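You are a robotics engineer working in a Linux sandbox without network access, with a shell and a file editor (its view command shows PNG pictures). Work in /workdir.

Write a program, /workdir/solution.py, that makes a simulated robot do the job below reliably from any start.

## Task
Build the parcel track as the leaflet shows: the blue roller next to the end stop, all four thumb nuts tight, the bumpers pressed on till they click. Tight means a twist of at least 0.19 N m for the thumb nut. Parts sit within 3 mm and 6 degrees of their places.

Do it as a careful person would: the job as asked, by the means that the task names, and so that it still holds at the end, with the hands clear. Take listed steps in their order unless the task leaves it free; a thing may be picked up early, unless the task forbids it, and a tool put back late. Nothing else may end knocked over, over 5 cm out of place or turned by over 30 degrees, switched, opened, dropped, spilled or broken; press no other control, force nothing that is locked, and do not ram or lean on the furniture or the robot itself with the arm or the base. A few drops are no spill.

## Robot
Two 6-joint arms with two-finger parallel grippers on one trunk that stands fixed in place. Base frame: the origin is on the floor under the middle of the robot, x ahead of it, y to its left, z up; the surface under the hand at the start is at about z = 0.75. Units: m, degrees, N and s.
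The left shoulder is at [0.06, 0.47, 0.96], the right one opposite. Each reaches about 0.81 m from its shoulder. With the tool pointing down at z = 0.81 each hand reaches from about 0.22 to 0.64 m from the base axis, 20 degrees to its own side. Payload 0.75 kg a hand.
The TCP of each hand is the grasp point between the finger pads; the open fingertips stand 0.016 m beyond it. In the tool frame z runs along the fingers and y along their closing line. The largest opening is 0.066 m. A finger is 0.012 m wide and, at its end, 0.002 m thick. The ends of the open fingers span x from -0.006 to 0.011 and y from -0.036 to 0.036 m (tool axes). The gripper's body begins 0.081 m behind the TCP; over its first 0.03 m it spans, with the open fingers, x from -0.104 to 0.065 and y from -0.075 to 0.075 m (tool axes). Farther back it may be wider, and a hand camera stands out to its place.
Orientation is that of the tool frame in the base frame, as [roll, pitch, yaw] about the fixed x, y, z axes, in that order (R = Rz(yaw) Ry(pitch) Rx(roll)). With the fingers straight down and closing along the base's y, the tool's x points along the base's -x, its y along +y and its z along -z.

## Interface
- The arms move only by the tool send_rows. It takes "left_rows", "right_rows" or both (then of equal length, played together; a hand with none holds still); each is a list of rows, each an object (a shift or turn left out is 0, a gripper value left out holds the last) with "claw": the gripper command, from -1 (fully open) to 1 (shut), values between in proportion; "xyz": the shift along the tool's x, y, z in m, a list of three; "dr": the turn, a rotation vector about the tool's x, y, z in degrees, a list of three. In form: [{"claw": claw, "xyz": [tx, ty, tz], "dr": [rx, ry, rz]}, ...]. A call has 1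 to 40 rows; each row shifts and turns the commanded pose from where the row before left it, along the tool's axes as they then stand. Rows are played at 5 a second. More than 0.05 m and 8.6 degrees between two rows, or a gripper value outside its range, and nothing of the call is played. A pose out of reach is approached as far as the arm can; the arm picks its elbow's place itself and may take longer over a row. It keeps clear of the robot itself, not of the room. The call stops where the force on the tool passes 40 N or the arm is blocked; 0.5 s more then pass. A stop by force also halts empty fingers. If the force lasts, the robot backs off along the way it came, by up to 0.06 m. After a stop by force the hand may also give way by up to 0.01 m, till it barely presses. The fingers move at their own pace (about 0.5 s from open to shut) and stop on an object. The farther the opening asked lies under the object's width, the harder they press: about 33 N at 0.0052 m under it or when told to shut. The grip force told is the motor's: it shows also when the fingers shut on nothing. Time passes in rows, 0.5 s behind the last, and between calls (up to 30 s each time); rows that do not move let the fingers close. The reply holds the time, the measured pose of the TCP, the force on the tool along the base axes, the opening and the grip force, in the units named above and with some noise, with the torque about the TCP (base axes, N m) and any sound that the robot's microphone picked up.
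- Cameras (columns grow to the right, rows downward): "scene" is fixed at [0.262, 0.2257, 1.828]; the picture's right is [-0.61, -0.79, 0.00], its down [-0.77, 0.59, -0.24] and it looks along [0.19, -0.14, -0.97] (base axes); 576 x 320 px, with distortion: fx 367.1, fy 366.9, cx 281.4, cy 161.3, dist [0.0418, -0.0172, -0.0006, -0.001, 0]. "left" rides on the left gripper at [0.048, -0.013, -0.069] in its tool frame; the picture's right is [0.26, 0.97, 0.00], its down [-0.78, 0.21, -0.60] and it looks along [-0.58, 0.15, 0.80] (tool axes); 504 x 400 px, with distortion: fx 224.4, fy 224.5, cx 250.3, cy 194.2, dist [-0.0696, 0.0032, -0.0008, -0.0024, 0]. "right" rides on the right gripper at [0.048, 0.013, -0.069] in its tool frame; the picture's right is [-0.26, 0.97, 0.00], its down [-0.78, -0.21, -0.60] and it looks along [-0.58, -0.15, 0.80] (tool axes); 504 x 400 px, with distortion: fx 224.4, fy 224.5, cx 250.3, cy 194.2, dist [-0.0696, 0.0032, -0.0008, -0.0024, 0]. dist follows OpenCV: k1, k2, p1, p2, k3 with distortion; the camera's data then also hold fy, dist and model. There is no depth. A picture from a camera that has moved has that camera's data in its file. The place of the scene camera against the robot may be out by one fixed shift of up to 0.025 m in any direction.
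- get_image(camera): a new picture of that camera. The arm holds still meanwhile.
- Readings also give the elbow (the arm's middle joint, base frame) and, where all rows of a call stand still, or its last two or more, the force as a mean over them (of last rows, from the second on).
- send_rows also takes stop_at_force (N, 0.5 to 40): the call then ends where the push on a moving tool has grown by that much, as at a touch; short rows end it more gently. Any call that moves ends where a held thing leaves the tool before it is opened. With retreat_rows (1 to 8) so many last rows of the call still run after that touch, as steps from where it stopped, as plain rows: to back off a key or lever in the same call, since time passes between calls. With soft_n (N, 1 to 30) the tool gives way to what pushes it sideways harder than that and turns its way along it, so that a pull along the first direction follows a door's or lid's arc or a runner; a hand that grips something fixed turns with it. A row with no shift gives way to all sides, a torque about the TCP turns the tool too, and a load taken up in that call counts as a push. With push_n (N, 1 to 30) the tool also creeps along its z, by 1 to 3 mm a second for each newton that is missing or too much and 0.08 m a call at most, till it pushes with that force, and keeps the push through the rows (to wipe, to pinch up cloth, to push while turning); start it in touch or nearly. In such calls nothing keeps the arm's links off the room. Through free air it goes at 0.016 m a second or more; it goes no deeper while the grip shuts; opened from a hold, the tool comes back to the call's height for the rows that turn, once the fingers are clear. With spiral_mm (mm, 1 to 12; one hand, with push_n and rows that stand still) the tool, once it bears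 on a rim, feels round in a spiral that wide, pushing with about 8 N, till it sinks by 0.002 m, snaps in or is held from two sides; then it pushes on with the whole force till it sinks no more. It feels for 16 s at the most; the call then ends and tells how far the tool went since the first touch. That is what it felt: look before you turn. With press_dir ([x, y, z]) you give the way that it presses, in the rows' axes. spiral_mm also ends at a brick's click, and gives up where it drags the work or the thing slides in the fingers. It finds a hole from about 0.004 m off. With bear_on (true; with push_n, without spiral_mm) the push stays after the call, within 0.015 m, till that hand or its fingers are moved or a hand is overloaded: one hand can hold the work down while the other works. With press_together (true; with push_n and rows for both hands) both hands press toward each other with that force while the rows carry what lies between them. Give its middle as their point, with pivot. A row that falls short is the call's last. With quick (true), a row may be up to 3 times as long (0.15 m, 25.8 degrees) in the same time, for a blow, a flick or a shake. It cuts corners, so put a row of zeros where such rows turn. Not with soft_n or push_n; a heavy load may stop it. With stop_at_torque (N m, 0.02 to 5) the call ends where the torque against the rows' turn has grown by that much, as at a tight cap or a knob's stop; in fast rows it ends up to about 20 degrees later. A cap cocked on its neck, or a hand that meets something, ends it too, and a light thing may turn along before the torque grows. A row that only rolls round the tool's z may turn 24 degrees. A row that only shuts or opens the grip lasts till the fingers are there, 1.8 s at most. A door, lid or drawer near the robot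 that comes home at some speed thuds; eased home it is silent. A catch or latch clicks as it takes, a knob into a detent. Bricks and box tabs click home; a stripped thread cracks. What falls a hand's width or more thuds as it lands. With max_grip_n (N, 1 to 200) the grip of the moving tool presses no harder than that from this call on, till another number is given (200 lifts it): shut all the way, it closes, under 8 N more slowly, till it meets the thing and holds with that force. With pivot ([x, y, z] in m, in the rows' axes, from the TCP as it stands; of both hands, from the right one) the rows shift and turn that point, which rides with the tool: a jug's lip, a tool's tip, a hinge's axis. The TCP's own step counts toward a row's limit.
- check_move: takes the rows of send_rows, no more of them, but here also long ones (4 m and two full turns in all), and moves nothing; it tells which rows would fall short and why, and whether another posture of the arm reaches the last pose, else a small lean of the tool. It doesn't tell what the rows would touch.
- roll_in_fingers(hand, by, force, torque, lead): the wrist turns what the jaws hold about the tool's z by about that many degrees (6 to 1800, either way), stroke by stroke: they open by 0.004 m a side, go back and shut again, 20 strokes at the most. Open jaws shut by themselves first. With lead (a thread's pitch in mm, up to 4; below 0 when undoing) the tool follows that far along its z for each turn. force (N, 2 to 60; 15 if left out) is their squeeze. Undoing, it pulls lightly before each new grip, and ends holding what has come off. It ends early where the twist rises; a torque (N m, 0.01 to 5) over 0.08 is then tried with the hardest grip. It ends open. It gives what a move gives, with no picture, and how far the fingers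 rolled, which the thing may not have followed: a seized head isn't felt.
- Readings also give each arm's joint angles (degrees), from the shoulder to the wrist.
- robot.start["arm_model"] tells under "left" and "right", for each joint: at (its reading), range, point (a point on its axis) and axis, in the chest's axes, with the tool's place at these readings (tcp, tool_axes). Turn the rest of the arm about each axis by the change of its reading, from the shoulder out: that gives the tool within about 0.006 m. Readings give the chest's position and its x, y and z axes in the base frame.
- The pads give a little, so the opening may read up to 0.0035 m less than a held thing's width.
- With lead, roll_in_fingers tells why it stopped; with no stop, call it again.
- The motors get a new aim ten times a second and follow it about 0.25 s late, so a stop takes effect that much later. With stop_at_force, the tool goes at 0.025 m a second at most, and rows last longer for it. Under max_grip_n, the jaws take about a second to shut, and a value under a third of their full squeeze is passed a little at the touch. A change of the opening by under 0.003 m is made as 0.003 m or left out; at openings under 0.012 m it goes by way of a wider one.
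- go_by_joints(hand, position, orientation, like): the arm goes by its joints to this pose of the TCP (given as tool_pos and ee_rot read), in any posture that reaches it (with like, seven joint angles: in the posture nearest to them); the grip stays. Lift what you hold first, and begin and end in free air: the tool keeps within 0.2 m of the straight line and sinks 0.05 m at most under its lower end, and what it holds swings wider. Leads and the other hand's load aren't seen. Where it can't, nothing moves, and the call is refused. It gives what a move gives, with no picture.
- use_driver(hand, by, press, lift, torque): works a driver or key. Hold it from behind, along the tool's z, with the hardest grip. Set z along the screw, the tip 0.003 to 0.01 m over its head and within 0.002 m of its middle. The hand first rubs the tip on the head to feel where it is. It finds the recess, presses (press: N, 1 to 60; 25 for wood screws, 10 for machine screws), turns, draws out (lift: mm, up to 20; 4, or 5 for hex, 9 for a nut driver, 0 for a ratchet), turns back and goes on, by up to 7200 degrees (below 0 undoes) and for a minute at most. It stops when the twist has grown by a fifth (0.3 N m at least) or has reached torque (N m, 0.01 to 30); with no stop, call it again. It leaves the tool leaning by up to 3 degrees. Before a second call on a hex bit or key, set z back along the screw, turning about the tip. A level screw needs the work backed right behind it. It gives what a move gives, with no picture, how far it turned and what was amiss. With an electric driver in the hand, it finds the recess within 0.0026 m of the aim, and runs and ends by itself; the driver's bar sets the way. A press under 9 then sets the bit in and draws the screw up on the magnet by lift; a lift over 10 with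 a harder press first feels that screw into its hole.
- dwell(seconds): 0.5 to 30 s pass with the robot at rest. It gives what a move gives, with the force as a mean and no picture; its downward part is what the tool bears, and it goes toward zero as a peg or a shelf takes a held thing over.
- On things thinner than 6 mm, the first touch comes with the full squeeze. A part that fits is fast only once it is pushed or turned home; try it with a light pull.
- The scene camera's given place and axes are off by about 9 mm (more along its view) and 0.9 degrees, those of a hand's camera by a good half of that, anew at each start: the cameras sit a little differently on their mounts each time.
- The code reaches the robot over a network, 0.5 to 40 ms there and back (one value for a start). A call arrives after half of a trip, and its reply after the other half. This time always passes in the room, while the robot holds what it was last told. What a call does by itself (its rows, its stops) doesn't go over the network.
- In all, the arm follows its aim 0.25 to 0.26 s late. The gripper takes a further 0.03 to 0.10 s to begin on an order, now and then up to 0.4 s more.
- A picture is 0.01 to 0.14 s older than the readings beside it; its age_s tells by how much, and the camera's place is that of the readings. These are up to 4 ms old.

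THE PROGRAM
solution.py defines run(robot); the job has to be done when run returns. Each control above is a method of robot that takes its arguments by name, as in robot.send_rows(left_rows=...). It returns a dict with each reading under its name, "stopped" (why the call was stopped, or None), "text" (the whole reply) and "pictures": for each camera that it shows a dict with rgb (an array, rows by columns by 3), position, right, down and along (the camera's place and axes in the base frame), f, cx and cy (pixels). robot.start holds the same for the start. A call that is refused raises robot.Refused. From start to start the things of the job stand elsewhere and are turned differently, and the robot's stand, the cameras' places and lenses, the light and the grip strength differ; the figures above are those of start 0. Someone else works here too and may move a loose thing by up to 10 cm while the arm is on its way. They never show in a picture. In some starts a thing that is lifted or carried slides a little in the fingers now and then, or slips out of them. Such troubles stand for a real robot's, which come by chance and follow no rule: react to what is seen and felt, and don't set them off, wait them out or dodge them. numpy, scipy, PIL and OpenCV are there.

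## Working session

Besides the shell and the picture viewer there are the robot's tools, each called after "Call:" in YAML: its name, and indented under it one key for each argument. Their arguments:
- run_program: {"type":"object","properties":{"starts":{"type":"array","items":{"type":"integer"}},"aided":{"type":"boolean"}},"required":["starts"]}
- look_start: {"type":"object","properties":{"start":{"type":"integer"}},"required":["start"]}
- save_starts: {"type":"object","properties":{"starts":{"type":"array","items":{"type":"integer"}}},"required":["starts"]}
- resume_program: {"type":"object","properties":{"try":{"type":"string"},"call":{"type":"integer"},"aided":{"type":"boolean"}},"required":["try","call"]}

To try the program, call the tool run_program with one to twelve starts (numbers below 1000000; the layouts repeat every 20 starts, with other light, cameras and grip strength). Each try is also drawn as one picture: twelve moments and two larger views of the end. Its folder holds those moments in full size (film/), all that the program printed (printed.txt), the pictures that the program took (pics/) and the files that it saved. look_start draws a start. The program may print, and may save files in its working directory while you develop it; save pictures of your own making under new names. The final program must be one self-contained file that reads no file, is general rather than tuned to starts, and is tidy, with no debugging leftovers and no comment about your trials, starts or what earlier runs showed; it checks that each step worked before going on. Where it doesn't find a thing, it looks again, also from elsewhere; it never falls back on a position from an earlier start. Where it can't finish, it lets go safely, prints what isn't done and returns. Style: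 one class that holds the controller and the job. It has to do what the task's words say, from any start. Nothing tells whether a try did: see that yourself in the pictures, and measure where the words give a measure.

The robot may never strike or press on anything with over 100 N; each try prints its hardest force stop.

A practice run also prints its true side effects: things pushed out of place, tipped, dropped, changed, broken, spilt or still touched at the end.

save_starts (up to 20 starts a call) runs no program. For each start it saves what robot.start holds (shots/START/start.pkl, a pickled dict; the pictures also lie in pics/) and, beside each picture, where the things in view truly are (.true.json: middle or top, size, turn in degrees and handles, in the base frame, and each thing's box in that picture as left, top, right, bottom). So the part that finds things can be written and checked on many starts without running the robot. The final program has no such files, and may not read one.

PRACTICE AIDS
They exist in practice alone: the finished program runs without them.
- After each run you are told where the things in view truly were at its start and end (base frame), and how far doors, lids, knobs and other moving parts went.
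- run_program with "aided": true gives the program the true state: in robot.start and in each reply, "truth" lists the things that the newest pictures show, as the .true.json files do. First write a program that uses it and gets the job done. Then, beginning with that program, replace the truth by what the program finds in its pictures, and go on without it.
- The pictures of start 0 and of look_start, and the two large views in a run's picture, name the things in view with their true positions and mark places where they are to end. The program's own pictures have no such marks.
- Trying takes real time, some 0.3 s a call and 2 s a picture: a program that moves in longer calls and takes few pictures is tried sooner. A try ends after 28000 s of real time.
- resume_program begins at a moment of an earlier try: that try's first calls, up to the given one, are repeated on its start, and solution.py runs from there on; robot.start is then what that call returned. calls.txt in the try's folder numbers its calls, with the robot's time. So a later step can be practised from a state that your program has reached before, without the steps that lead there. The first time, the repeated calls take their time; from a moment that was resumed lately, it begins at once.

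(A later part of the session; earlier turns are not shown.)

View /workdir/v/m.png

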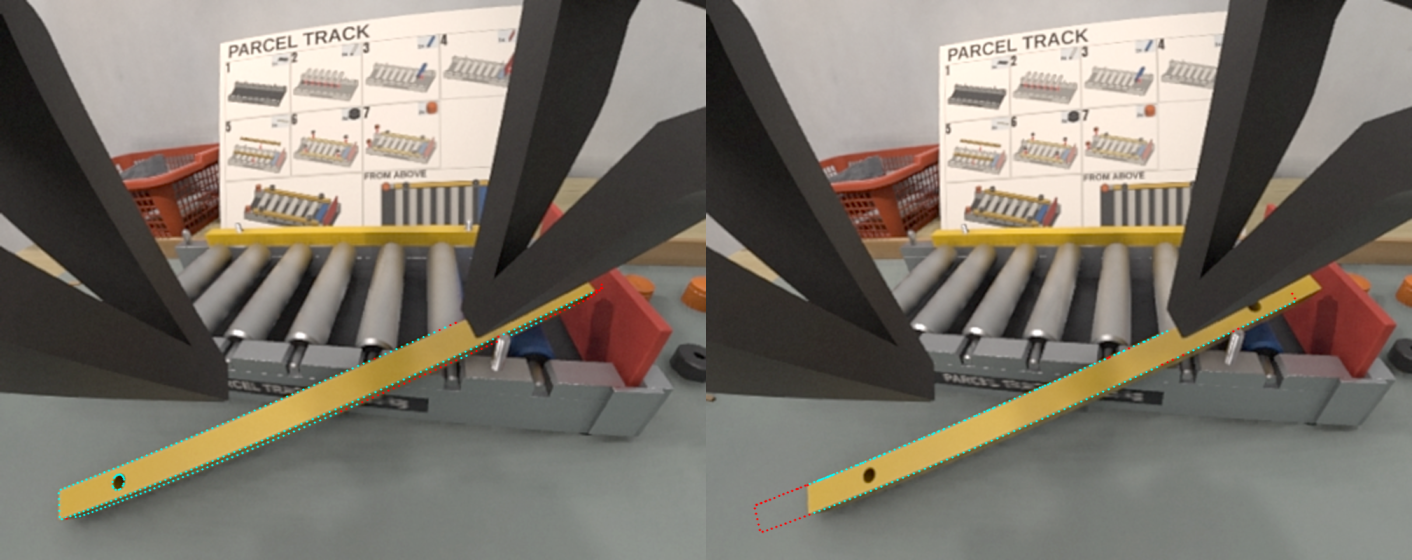

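```bash
cd /workdir && ls && cat mk.sh mkfinal.sh && cat src/g_stray.py && cat e20.py && cat t101.py
```

```text
ba.py
crop.py
dev.py
dev2.py
dev3.py
e1.py
e10.py
e11.py
e12.py
e13.py
e14.py
e15.py
e16.py
e17.py
e18.py
e19.py
e2.py
e20.py
e3.py
e4.py
e5.py
e6.py
e7.py
e8.py
e9.py
ed.py
fake.py
final.py
geo.py
lg.sh
lib0.py
map.npy
mk.sh
mkfinal.sh
mo.py
mont.py
p1.py
p10.py
p11.py
p12.py
p13.py
p14.py
p15.py
p16.py
p2.py
p3.py
p4.py
p5.py
p6.py
p7.py
p8.py
p9.py
pics
runs
shots
sm.py
sn.py
solution.py
spots.json
src
src_bak1
src_bak10
src_bak11
src_bak2
src_bak3
src_bak4
src_bak5
src_bak6
src_bak7
src_bak8
src_bak9
start0
t1.py
t10.py
t100.py
t101.py
t11.py
t12.py
t13.py
t14.py
t15.py
t16.py
t17.py
t2.py
t20.py
t21.py
t22.py
t23.py
t24.py
t25.py
t26.py
t27.py
t28.py
t29.py
t3.py
t30.py
t31.py
t32.py
t33.py
t34.py
t35.py
t36.py
t37.py
t38.py
t39.py
t4.py
t40.py
t41.py
t42.py
t43.py
t44.py
t45.py
t46.py
t47.py
t48.py
t49.py
t5.py
t50.py
t51.py
t52.py
t53.py
t54.py
t55.py
t56.py
t57.py
t58.py
t59.py
t6.py
t60.py
t61.py
t62.py
t63.py
t64.py
t65.py
t66.py
t67.py
t68.py
t69.py
t7.py
t70.py
t71.py
t72.py
t73.py
t74.py
t75.py
t76.py
t77.py
t8.py
t80.py
t81.py
t9.py
t93.py
t94.py
t95.py
t96.py
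t97.py
t98.py
t99.py
v
zo.py
#!/bin/bash
# mk.sh experiment.py [checkpoint.pkl]
cd /workdir; cat src/a_geom.py src/c_vision.py src/b_arm.py src/d_parts.py src/e_core.py src/f_job.py src/g_*.py src/x_dev.py $1 > solution.py 2>/dev/null
[ -n "$2" ] && python3 -c "
import base64,zlib,pickle,sys
b=open('$2','rb').read();print('\nSTATE=%r'%base64.b64encode(zlib.compress(b)).decode());print('resume at call',pickle.loads(b)['calls'],file=sys.stderr)" >> solution.py
python3 -c "import ast;ast.parse(open('solution.py').read())"
#!/bin/bash
cd /workdir
python3 - <<'PY'
import re
parts=[open('src/'+f).read() for f in ('0_head.txt','a_geom.py','c_vision.py','b_arm.py','d_parts.py','e_core.py','f_job.py','g_nuts.py','g_stray.py','g_zflow.py')]
s=''.join(parts)+'\n\ndef run(robot):\n    ParcelTrack(robot).build()\n'
s=''.join(l for l in s.splitlines(True) if not l.rstrip().endswith('# DEV'))
s=re.sub(r'\n+(?=# -{20})','\n\n\n',s)
s=re.sub(r'\n+(?=    # -{20})','\n\n',s)
open('final.py','w').write(s)
PY
python3 -c "import ast;ast.parse(open('final.py').read())"; awk 'length>120{print FILENAME": "FNR" long"}' final.py; wc -l final.py

    # ------------------------------------------------------------ parts that have gone astray

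    def refute(self, name):
        """A close look does not show a part where it was thought to be."""
        self.bodies[name]["lost"] = True
        self.mirages.append((self.bodies[name]["kind"], self.where(name)[:3, 3]))
        raise RuntimeError(f"{name} is not where it was")

    def refuted(self, kind, T):
        return any(k == kind and np.linalg.norm(T[:2, 3] - at[:2]) < 0.015 for k, at in self.mirages)

    def visit(self, name, distance):
        """Point the nearer hand's camera at a loose part, and tell which hand that is."""
        at = self.where(name)[:3, 3]
        hand = HANDS[int(at[1] < 0)]
        self.park(other(hand))
        self.face(hand, at, distance, EZ if self.round(name) else self.axis(name), dip=0.8)
        return hand

    def rake(self, name):
        """Draw a part that lies too tight for a grip into the open, with the shut fingertips behind it.
        The step fails all the same, so that it is begun anew."""
        if not self.look(self.visit(name, 0.17), name):
            self.refute(name)
        shape, relief, options = KINDS[self.bodies[name]["kind"]], self.relief([name]), [(np.inf,)]
        (length, width, height), stroke = shape["size"], 0.05
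        footprint = skin(shape["solids"], 0.005) * (1, 1, 0) + (0, 0, 0.0125 - height / 2)
        for yaw in range(0, 360, 30 if self.round(name) else 180):
            U = level(self.where(name), "frame") @ pose(rotation=turn(EZ, yaw))
            crowding = sum(self.intrusion(relief, carry(U, footprint + y * EY)).any() for y in np.arange(8) * 0.01)
            if crowding < 6 and inside(carry(inverse(self.where("bench")) @ U, footprint + stroke * EY), MAT).all():
                for hand, offset, behind, roll, heading, lean in itertools.product(
                        HANDS, [0] if self.round(name) else length * np.arange(-2, 3) / 6,
                        (0.012, 0.009, 0.006, 0.004, 0.002, -0.002), (0, 10, 20, 25), (0, 180), (0, 20, 40)):
                    T = (U @ pose((offset, -width / 2 - behind, 0.007 - height / 2), turn(EX, -roll) @ turn(EZ, heading))
                         @ pinch(np.zeros(3), lean, 0))
                    cost = crowding + 10 * abs(offset) - 900 * behind + roll / 20 + lean / 40
                    options.append((cost + self.effort(hand, T, relief, 0), hand, T, U[:3, 1]))
        cost, *best = min(options, key=rating)
        if np.isfinite(cost) and self.bodies[name]["kind"] != "stop":
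            hand, T, way = best
            self.log("RAKE", cost, hand, (inverse(self.lying(name)) @ T)[:3, 3], T[:3, 2], way)  # DEV
            self.park(other(hand))
            self.travel(hand, raised(T, 0.04), claw=1)
            self.look(hand, name, wary=False)
            self.glide(hand, raised(T, height), 0.005)
            self.settle(hand, raised(T, height), 0.0008)
            self.glide(hand, T, 0.003, free=False)
            self.glide(hand, pose(stroke * way) @ T, 0.003, free=False)
            self.glide(hand, raised(pose((stroke - 0.008) * way) @ T, 0.05), 0.008)
        raise RuntimeError(f"neither hand can get at {name}")

    def find_fallen_guides(self):
        """Look for a missing guide on top of other things, by its colour, and find out how the loose ones lie."""
        for hand in HANDS:
            self.park(hand)
        view, bench = self.picture("scene"), self.where("bench")
        camera, (_, turns) = self.where(view["name"]), postures("guide", False)[0]
        if self.missing("guide"):
            view["blind"] = view["robot"] | silhouette(view, camera, self.things(["frame"] + self.parts("steel")), 1)
            hits = search(view, camera, KINDS["guide"]["solids"], RAIL_TOP - 0.015,
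                          bench[:2, 3:] + ((-0.24, 0.1), (-0.3, 0.3)), turns, 0.0025, bench, (0, 1, 1))
            self.log("FALLEN", [(round(s, 2), T[:3, 3]) for s, T in hits[:4]])  # DEV
            for T in [T for score, T in hits if score > 0.6 and not self.refuted("guide", T)][:1]:
                self.enter("guide", T)
        for name in self.loose("guide"):
            if self.bodies[name]["parent"] is None:
                self.pin_down(name, view)

    def pin_down(self, name, from_above):
        """Find a guide's height and slope from above and from the side, and see whether its holes are on top."""
        T, eye = level(self.where(name), "guide"), self.where(from_above["name"])[:3, 3]
        T[:3, 3] += (eye - T[:3, 3]) * (RAIL_TOP - 0.015 - T[2, 3]) / (eye[2] - T[2, 3])
        self.put(name, None, T, (7, 7, 18), (4, 6, 3), T[:3, :3])
        self.measure(from_above, name)
        view = self.picture(self.visit(name, 0.2))
        self.measure(view, "frame")
        if not self.measure(view, name):
            self.refute(name)
        T, flat = self.where(name), MAT_TOP + KINDS["guide"]["size"][2] / 2
        if T[2, 3] < flat + 0.004:
            T = pose((*T[:2, 3], flat), level(T, "guide")[:3, :3])
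        bar, *holes = KINDS["guide"]["solids"]
        fit = align(view, self.where(view["name"]), [(holes, T)], [([bar], T)] + view["grippers"], T[:3, 3],
                    spread(1.5, 0.2))
        self.log("HOLES", fit["count"], T[:3, 3], T[2, :3], self.tru(name))  # DEV
        self.put(name, None, T @ pose(rotation=turn(EX, 90 * (fit["count"] < 5))), (1.5, 1.5, 1), 0.6)
def experiment(s):
    # the guide is let fall in several places, to try the recovery
    s.read(s.robot.start)
    for h in HANDS: s.jump(h,s.solve(h,s.home(h)))
    s.checkpoint=lambda t:0
    thread=s.thread
    drops=[(-0.03,0,0.04,12,0),(-0.1,0.0,0.045,22,0),(-0.0945,0,0.012,0,0)]
    def drop(hand,name,*a):
        if not drops: s.k2=4;return thread(hand,name,*a)
        x,y,z,yaw,roll=drops.pop(0);G=inverse(s.bodies[name]['pose']);best=(np.inf,None)
        relief=s.relief()
        for r,f,w,dy,dx in itertools.product({roll,-roll},(90,270),{yaw,-yaw},(0,-.02,.02),(0,-.015) if yaw else (0,)):
            U=s.where('frame')@pose((x+dx,y+dy,z),turn(EZ,w+f)@turn(EX,r))
            best=min(best,(s.effort(hand,U@G,relief,.02) if s.solve(hand,U@G) is not None else np.inf,U),key=rating)
        if best[1] is None: s.log('NO DROP',[(s.solve(hand,s.where('frame')@pose((x,y,z),turn(EZ,f))@G)) for f in (90,270)])
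        s.log('DROP',x,y,z,yaw,roll,best[0])
        if best[1] is None: return drop(hand,name,*a)
        s.travel(hand,best[1]@G);s.jaws(hand,.03);s.k2=0
        raise RuntimeError('dropped')
    s.thread=drop
    kind,seat=s.todo[s.k];s.k+=1;s.k2=1
    while s.k2<5:
        try:
            s.let_go();s.survey();s.fails=0;s.fit(kind,seat,s.k2);print('done');return
        except RuntimeError as e: print(s.calls,e);s.k2+=1
from dev3 import *
ims=[]
for f in ('040_start162/v138','040_start162/v142','040_start162/v131','039_start162/v138','039_start162/v133'):
    try: s,v=load('runs/%s.pkl'%f)
    except Exception as e: print(f,e);continue
    name='guide 2';s.measure(v,'frame');b=s.bodies[name];P=b['pose'];out=[]
    s.cov[b['span'],b['span']]+=spread(0,(6,0,0),P[:3,:3])
    for roll in (0,-18,18,-36,36):
        b['pose']=P@pose(rotation=turn(EX,roll));s.measure(v,name,2);out.append((v['fit']['share'],v['fit']['count'],roll,v['fit']))
    print(f,[(round(a,2),c,r,round(x.get('far',0),1)) for a,c,r,x in out])
    best=max(out,key=rating);b['pose']=P@pose(rotation=turn(EX,best[2]));s.measure(v,name);s.measure(v,name);T=s.where(name)
    print('   ',v['fit']['share'],T[:3,3],T[2,:3],[(t['centre'],t['yaw'],t['tilt']) for t in s.truth if t['name']=='side guide'][-1:])
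    ims.append(cv2.resize(overlay(v,v['fit']),None,fx=.7,fy=.7,interpolation=cv2.INTER_AREA)[::-1,::-1])
cv2.imwrite('v/m.png',np.hstack(ims[:2]))
```

```bash
cd /workdir && wc -l src/*.py && cat src/g_zflow.py && cat src/x_dev.py
```

```text
    81 src/a_geom.py
   104 src/b_arm.py
   371 src/c_vision.py
   144 src/d_parts.py
   460 src/e_core.py
   525 src/f_job.py
   240 src/g_nuts.py
    88 src/g_stray.py
   111 src/g_zflow.py
   103 src/x_dev.py
  2227 total

    # ------------------------------------------------------------ the job

    def fit_long(self, name, seat):
        """Put a roller, the end stop or a guide into its seat; a guide slides down its studs by itself."""
        kind = self.bodies[name]["kind"]
        entry = dict(stop=STOP_DEPTH, guide=STUD_TOP).get(kind, ROLLER_ENTRY)
        drop = 0 if kind != "guide" else 0.014 if seat[0, 3] > 0 else 0.004
        hand = self.fetch(name, self.where("frame") @ raised(seat, drop))
        heights = [entry - drop - 0.004, 0.0035]
        self.thread(hand, name, raised(seat, drop), entry - drop, heights[heights[0] < 0.006:])
        self.release(hand, name, "frame", self.where("frame") @ seat)
        self.confirm(hand, name, seat)
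        self.park(other(hand))

    def steps(self):
        """The kinds of parts with their seats, in the leaflet's order."""
        slots = [pose((0, y, -0.008)) for y in SLOT_Y]
        roller = self.choose("steel", 0)
        near = sum(self.plan("left", roller, [self.where("frame") @ slot])[0] < 3.5 for slot in slots[:6])
        return ([("steel", slot) for slot in slots[:near][::-1] + slots[near:6]]
                + [("blue", slots[6]), ("stop", pose((0, STOP_Y, 0.031 - STOP_DEPTH)))]
                + [("guide", pose((x, 0, 0.007), turn(EZ, 90))) for x in (RAIL_X, -RAIL_X)]
                + [("nut", pose((x, y, 0.023))) for y in (-STUD_Y, STUD_Y) for x in (RAIL_X, -RAIL_X)]
                + [("bumper", pose((x, PEG_Y, 0.011))) for x in (RAIL_X, -RAIL_X)])

    def loose(self, *kinds):
        return [name for name in self.parts(*kinds) if not self.bodies[name]["fitted"]]

    def choose(self, kind, attempt):
        """The part to fit next; one that is on the frame or on other things comes first."""
        for dip in (0.92, 0.75, 0.98):
            if not self.loose(kind):
                self.survey()
                self.seek(kind, dip=dip)
        middle = carry(self.where("frame"), (RAIL_X if kind == "guide" else -0.15, 0, 0))
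        names = sorted(self.loose(kind), key=lambda name: np.linalg.norm(self.where(name)[:3, 3] - middle))
        if not names:
            raise RuntimeError(f"no {KINDS[kind]['title']} is to be found")
        aloft = [name for name in names if self.where(name)[2, 3] > MAT_TOP + KINDS[kind]["size"][2] / 2 + 0.006]
        return (aloft or names)[attempt % len(aloft or names)]

    def dropped_in(self, kind, seat):
        """Look whether a part that has gone missing is in its seat; tells whether that finishes the step."""
        T = self.where("frame") @ seat
        name, hand = self.enter(kind, T), HANDS[int(T[1, 3] < 0)]
        body = self.bodies[name]
        self.put(name, "frame", T, (2, 2, 4), 2)
        self.face(hand, self.landmark(hand, name, seat), 0.15, self.axis(name))
        body["lost"] = self.look(hand, name, wary=False) < 0.55
        body["fitted"] = not body["lost"] and not self.round(name) and self.sits(name, seat)
        return body["fitted"]

    def fit(self, kind, seat, attempt):
        """One try at filling a seat."""
        for hand in HANDS:
            self.bias[hand][:] = 0
            if self.adrift[hand]:
                self.park(hand)
        begun = any(self.bodies[name]["parent"] for name in self.loose(kind))
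        if attempt and self.missing(kind) and not begun and self.dropped_in(kind, seat):
            return
        if attempt and kind == "guide":
            self.find_fallen_guides()
        dict(nut=self.fit_nut, bumper=self.fit_bumper).get(kind, self.fit_long)(self.choose(kind, attempt), seat)
        self.jostle()

    def accomplish(self, kind, seat):
        for attempt in range(7):
            try:
                if attempt:
                    self.let_go()
                    self.survey()
                return self.fit(kind, seat, attempt)
            except self.troubles as trouble:
                reason = str(trouble)
        raise RuntimeError(reason)

    def let_go(self):
        """Put down what the hands hold, or leave it where it sticks, and take them out of the way."""
        for hand in sorted(HANDS, key=lambda h: self.held[h] is not None):
            name, low = self.held[hand], self.where(hand)[2, 3] < RAIL_TOP + 0.08
            self.relax(hand)
            if not name or not self.holds(hand, name):
                if name:
                    self.held[hand], self.bodies[name]["lost"] = None, True
                self.jaws(hand, self.opening[hand] + 0.01)
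            elif low and self.round(name) and not self.comes_up(hand):
                self.release(hand, name, "frame", pose(self.where(name)[:3, 3]))
                low = False
            if low:
                self.glide(hand, raised(self.where(hand), 0.035), 0.006)
            if self.held[hand]:
                self.set_down(hand, name)
            self.park(hand)

    def build(self):
        try:
            self.prepare()
            for kind, seat in self.steps():
                self.accomplish(kind, seat)
        except self.troubles as trouble:
            print(f"Stopped: {trouble}.")
        try:
            self.let_go()
        except self.troubles as trouble:
            print(f"The hands are not clear: {trouble}.")
        for kind, shape in KINDS.items():
            missing = shape["count"] - len(self.parts(kind)) + len(self.loose(kind))
            if missing:
                print(f"Not fitted: {missing} x {shape['title']}.")
import pickle,time
np.set_printoptions(precision=4,suppress=True,linewidth=170)
NAMES={'steel roller':'steel','brake roller':'blue','side guide':'guide','thumb nut':'nut','entry bumper':'bumper','end stop':'stop'}
STD='clock,tool_pos,ee_rot,contact_force,torque,opening,gripper_force,joint angles,elbow,chest position,chest axes,truth,mean force,right joints allow a turn about the tool\'s z of,left joints allow a turn about the tool\'s z of,'.split(',')
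def mmdeg(d): return '[%s|%s]'%(' '.join('%.1f'%(x*1e3) for x in d[:3]),' '.join('%.1f'%np.degrees(x) for x in d[3:]))
RING=[]
class Dev(ParcelTrack):
    def __init__(s,robot,state=None):
        s.n=0;s.truth=[];s.moves=[];s.sends=[];s.logf=open('log.txt','w');s.calls=0
        class R:
            start=robot.start;Refused=robot.Refused
            def __getattr__(_,k):
                def f(**kw):
                    r=getattr(robot,k)(**kw);s.calls+=1;s.truth=r.get('truth',s.truth)
                    if k=='get_image': s.raw=r['pictures'][kw['camera']]
                    else:
                        ex=[l for l in r['text'].split('\n') if l.split(':')[0].replace('left_','').replace('right_','') not in STD]
                        if ex or r['stopped']: s.log('  TEXT',k,ex,r['stopped'])
                    return r
                return f
        if state: s.adrift=dict.fromkeys(HANDS,False);s.frame_seen=False;s.__dict__.update(state);s.robot=R();s.troubles=(RuntimeError,ValueError,robot.Refused);s.moves=[];s.sends=[]
        else: super().__init__(R())
    def checkpoint(s,tag):
        d={k:v for k,v in s.__dict__.items() if k not in('robot','troubles','logf','moves','sends','raw')};d['last']={k:v for k,v in s.last.items() if k!='pictures'}
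        pickle.dump(d,open('ck_%s.pkl'%tag,'wb'));s.log('CHECKPOINT',tag)
    def believe(s,hand,aim):
        if hand in s.aim: s.log('  BELIEVE',hand,np.round(np.degrees(aim-s.aim[hand]),1))
        super().believe(hand,aim)
    def log(s,*a): print('%d %.0f'%(s.calls,s.last['clock']),*a,file=s.logf,flush=True)
    def picture(s,eye):
        v=super().picture(eye);s.n+=1;v['n']=s.n
        im=(255*(v['rgb']/np.percentile(v['rgb'],99)).clip(0,1)**.7).astype(np.uint8)[:,:,::-1]
        v['im']=cv2.resize(im,None,fx=2,fy=2,interpolation=cv2.INTER_CUBIC);s.flush(v)
        RING.append((s.n,pickle.dumps(dict(raw=s.raw,eye=eye,truth=s.truth,state={k:getattr(s,k) for k in('q','opening','held','mount','aim')},cov=s.cov.astype(np.float32),bodies={k:{a:b for a,b in d.items() if a!='solids'} for k,d in s.bodies.items()}))));del RING[:-14]
        if eye=='scene': open('v%03d.pkl'%s.n,'wb').write(RING[-1][1])
        return v
    def spill(s):
        for n,b in RING: open('v%03d.pkl'%n,'wb').write(b)
    def flush(s,v): cv2.imwrite('v%03d.jpg'%v['n'],v['im'] if v['name'][0]=='s' else v['im'][::-1,::-1])
    def err(s,name):
        k=s.bodies[name].get('kind');p=s.where(name)[:3,3]
        c=[np.array(t['centre']) for t in s.truth if NAMES.get(t['name'])==k]
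        return np.round((p-min(c,key=lambda c:np.linalg.norm(c-p)))*1e3,1) if c else ''
    def tru(s,name):
        k=s.bodies[name].get('kind');p=s.where(name)[:3,3];c=[t for t in s.truth if NAMES.get(t['name'])==k]
        return {a:b for a,b in min(c,key=lambda t:np.linalg.norm(np.array(t['centre'])-p)).items() if a not in('box','name','size')} if c else None
    def measure(s,v,name,*a,**k):
        t=time.process_time();r=super().measure(v,name,*a,**k);f=v['fit']
        s.log('  v%03d'%v['n'],v['name'][0],name,'ok' if r else 'NO','%.2f'%f['share'],f['count'],mmdeg(f['twist']),'far %.1f'%f.get('far',0),'SHIFTED' if v['shifted'] else '',s.err(name) if 'kind' in s.bodies[name] else '','%.1fs'%(time.process_time()-t))
        for p,g in zip(f.get('pixels',[]),f.get('good',[])): cv2.circle(v['im'],tuple(np.round(((p+.5)*2-.5)*16).astype(int)),18,((0,255,0) if name=='frame' else (255,255,0)) if g else (0,0,255),-1,cv2.LINE_AA,4)
        s.flush(v);return r
    def drive(s,hand,path,free=True,claw=None,pause=0):
        q0=s.q[hand];way=s.lead(hand,path)[1];super().drive(hand,path,free,claw,pause)
        s.moves.append((hand,q0,path[-1],s.aim[hand],s.q[hand],way,len(path),free,s.held[hand],s.last[hand+'_contact_force']))
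        s.log('    drive',hand[0],len(path),mmdeg(difference(s.where(hand),s.tool_at(hand,path[-1]))),np.round(np.degrees(s.q[hand]-path[-1]),2),way.astype(int),'F',s.last[hand+'_contact_force'])
    def send(s,hand,aims,claws=None,free=True):
        q0=s.q[hand];a0=s.aim[hand];super().send(hand,aims,claws,free)
        s.sends.append(dict(hand=hand,q0=q0,a0=a0,aims=aims,q=s.q[hand],F=s.last[hand+'_contact_force'],T=s.last[hand+'_torque'],t=s.last['clock'],call=s.calls,held=s.held[hand],op=s.opening[hand]))
    def fit(s,kind,seat,attempt):
        if not attempt: s.k=getattr(s,'k',0)+1
        s.log('STEP',s.k,kind,seat[:3,3],attempt)
        try: super().fit(kind,seat,attempt)
        except Exception as e:
            s.spill();import traceback;s.log('FAIL',s.k,kind,e,[f.name for f in traceback.extract_tb(e.__traceback__) if f.name not in('f','fit')]);s.fails=getattr(s,'fails',0)+1
            if s.fails>12: raise SystemError('too many')
            raise
        s.checkpoint('%02d'%s.k)
    def let_go(s):
        try: super().let_go()
        except RuntimeError as e:
            import traceback;s.log('FAIL','let_go',e,[f.name for f in traceback.extract_tb(e.__traceback__) if f.name not in('f','fit')]);raise
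    def twist(s,hand):
        r=super().twist(hand);n=[n for n in s.parts('nut') if 'turned' in s.bodies[n] and np.linalg.norm(s.where(n)[:3,3]-s.where(hand)[:3,3])<.04]
        s.log('    tw %.2f'%r,'turned %.0f'%s.bodies[n[0]]['turned'] if n else '',s.last[hand+'_torque'],s.last[hand+'_contact_force'],s.opening[hand]);return r
    def look(s,eye,name,wary=True):
        r=super().look(eye,name,wary)
        if s.bodies[name]['kind']=='nut' and 'turned' in s.bodies[name] and s.bodies[name]['parent']=='frame': s.log('    NUT',s.tru(name),'%.0f'%s.bodies[name]['turned'],'at',np.round(s.where(name)[:3,3],4))
        return r
    def dump(s):
        for h in HANDS: s.log(h,'offset',np.round(np.degrees(s.bodies[h]['offset']),2),'base',mmdeg(difference(s.where(h+' base'),shoulder(h))),'mount',mmdeg(difference(s.bodies[h+' camera']['pose'],s.mount[h])))
        if 'frame' in s.bodies: s.log('frame',mmdeg(difference(s.where('frame'),np.eye(4))))
def traced(n):
    def f(s,*a,**k):
        s.log('>',n,*[x for x in a if isinstance(x,(str,float,int))]);r=getattr(ParcelTrack,n)(s,*a,**k)
        if n=='plan' and r[1] is not None: s.log('  plan %.1f'%r[0],'grasp',np.round(r[1][:3,3]*1e3),'tool z',np.round((r[2]@r[1])[:3,2],2),'q',np.round(np.degrees(s.solve(a[0],r[2]@r[1]))))
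        if n in('jaws','press','relax'): s.log('    op',s.opening[a[0]],s.last[a[0]+'_gripper_force'],'F',s.last[a[0]+'_contact_force'],s.last[a[0]+'_torque'],'at',np.round(s.where(a[0])[:3,3],4))
        if n in('height_over','misfit'): s.log('    '+n+' %.1f'%(r*1e3))
        if n=='face': s.log('    face',a[0],*(('dist %.0f'%(1e3*np.linalg.norm(carry(r,s.mount[a[0]][:3,3])-a[1])),np.round(r[:3,:3]@LINE_OF_SIGHT,2),np.round(np.degrees(s.q[a[0]]))) if r is not None else ('NONE',)))
        if n=='sits': s.log('    sits',r,np.round(1e3*(np.abs(carry(inverse(a[1])@inverse(s.where('frame'))@s.where(a[0]),s.ends(a[0])))-np.abs(s.ends(a[0]))).ravel(),1))
        if n=='spanner': s.log('  spanner',r[0],'lean %.1f'%np.degrees(np.arccos(-r[1][2,2])),r[1][:3,3],*s.arc(r[0],carry(s.where('frame'),a[1][:3,3]),r[1],s.relief([a[0]])))
        if n in('inspect','set_down'): m=a[n=='set_down'];s.log('    AXIS',np.round(s.axis(m),2),s.err(m),s.tru(m))
        if n.startswith('fit_'): s.log('DONE',a[0],s.tru(a[0]))
        return r
    setattr(Dev,n,f)
for n in 'fetch grip find_fingers find_frame learn_arm spot plan pick insert thread line_up release jaws press relax park height_over travel hand_over fit_long fit_nut fit_bumper screw start_nut take spanner sits confirm face survey seek push_home seize comes_up set_down inspect stand_up dropped_in rake pin_down find_fallen_guides'.split():
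    if hasattr(ParcelTrack,n): traced(n)
def run(robot):
    import base64,zlib
    s=Dev(robot,pickle.loads(zlib.decompress(base64.b64decode(STATE))) if 'STATE' in globals() else None)
    try: experiment(s)
    except Exception:
        import traceback;s.spill();print(traceback.format_exc().splitlines()[-1]);s.log(traceback.format_exc())
    s.dump()
```

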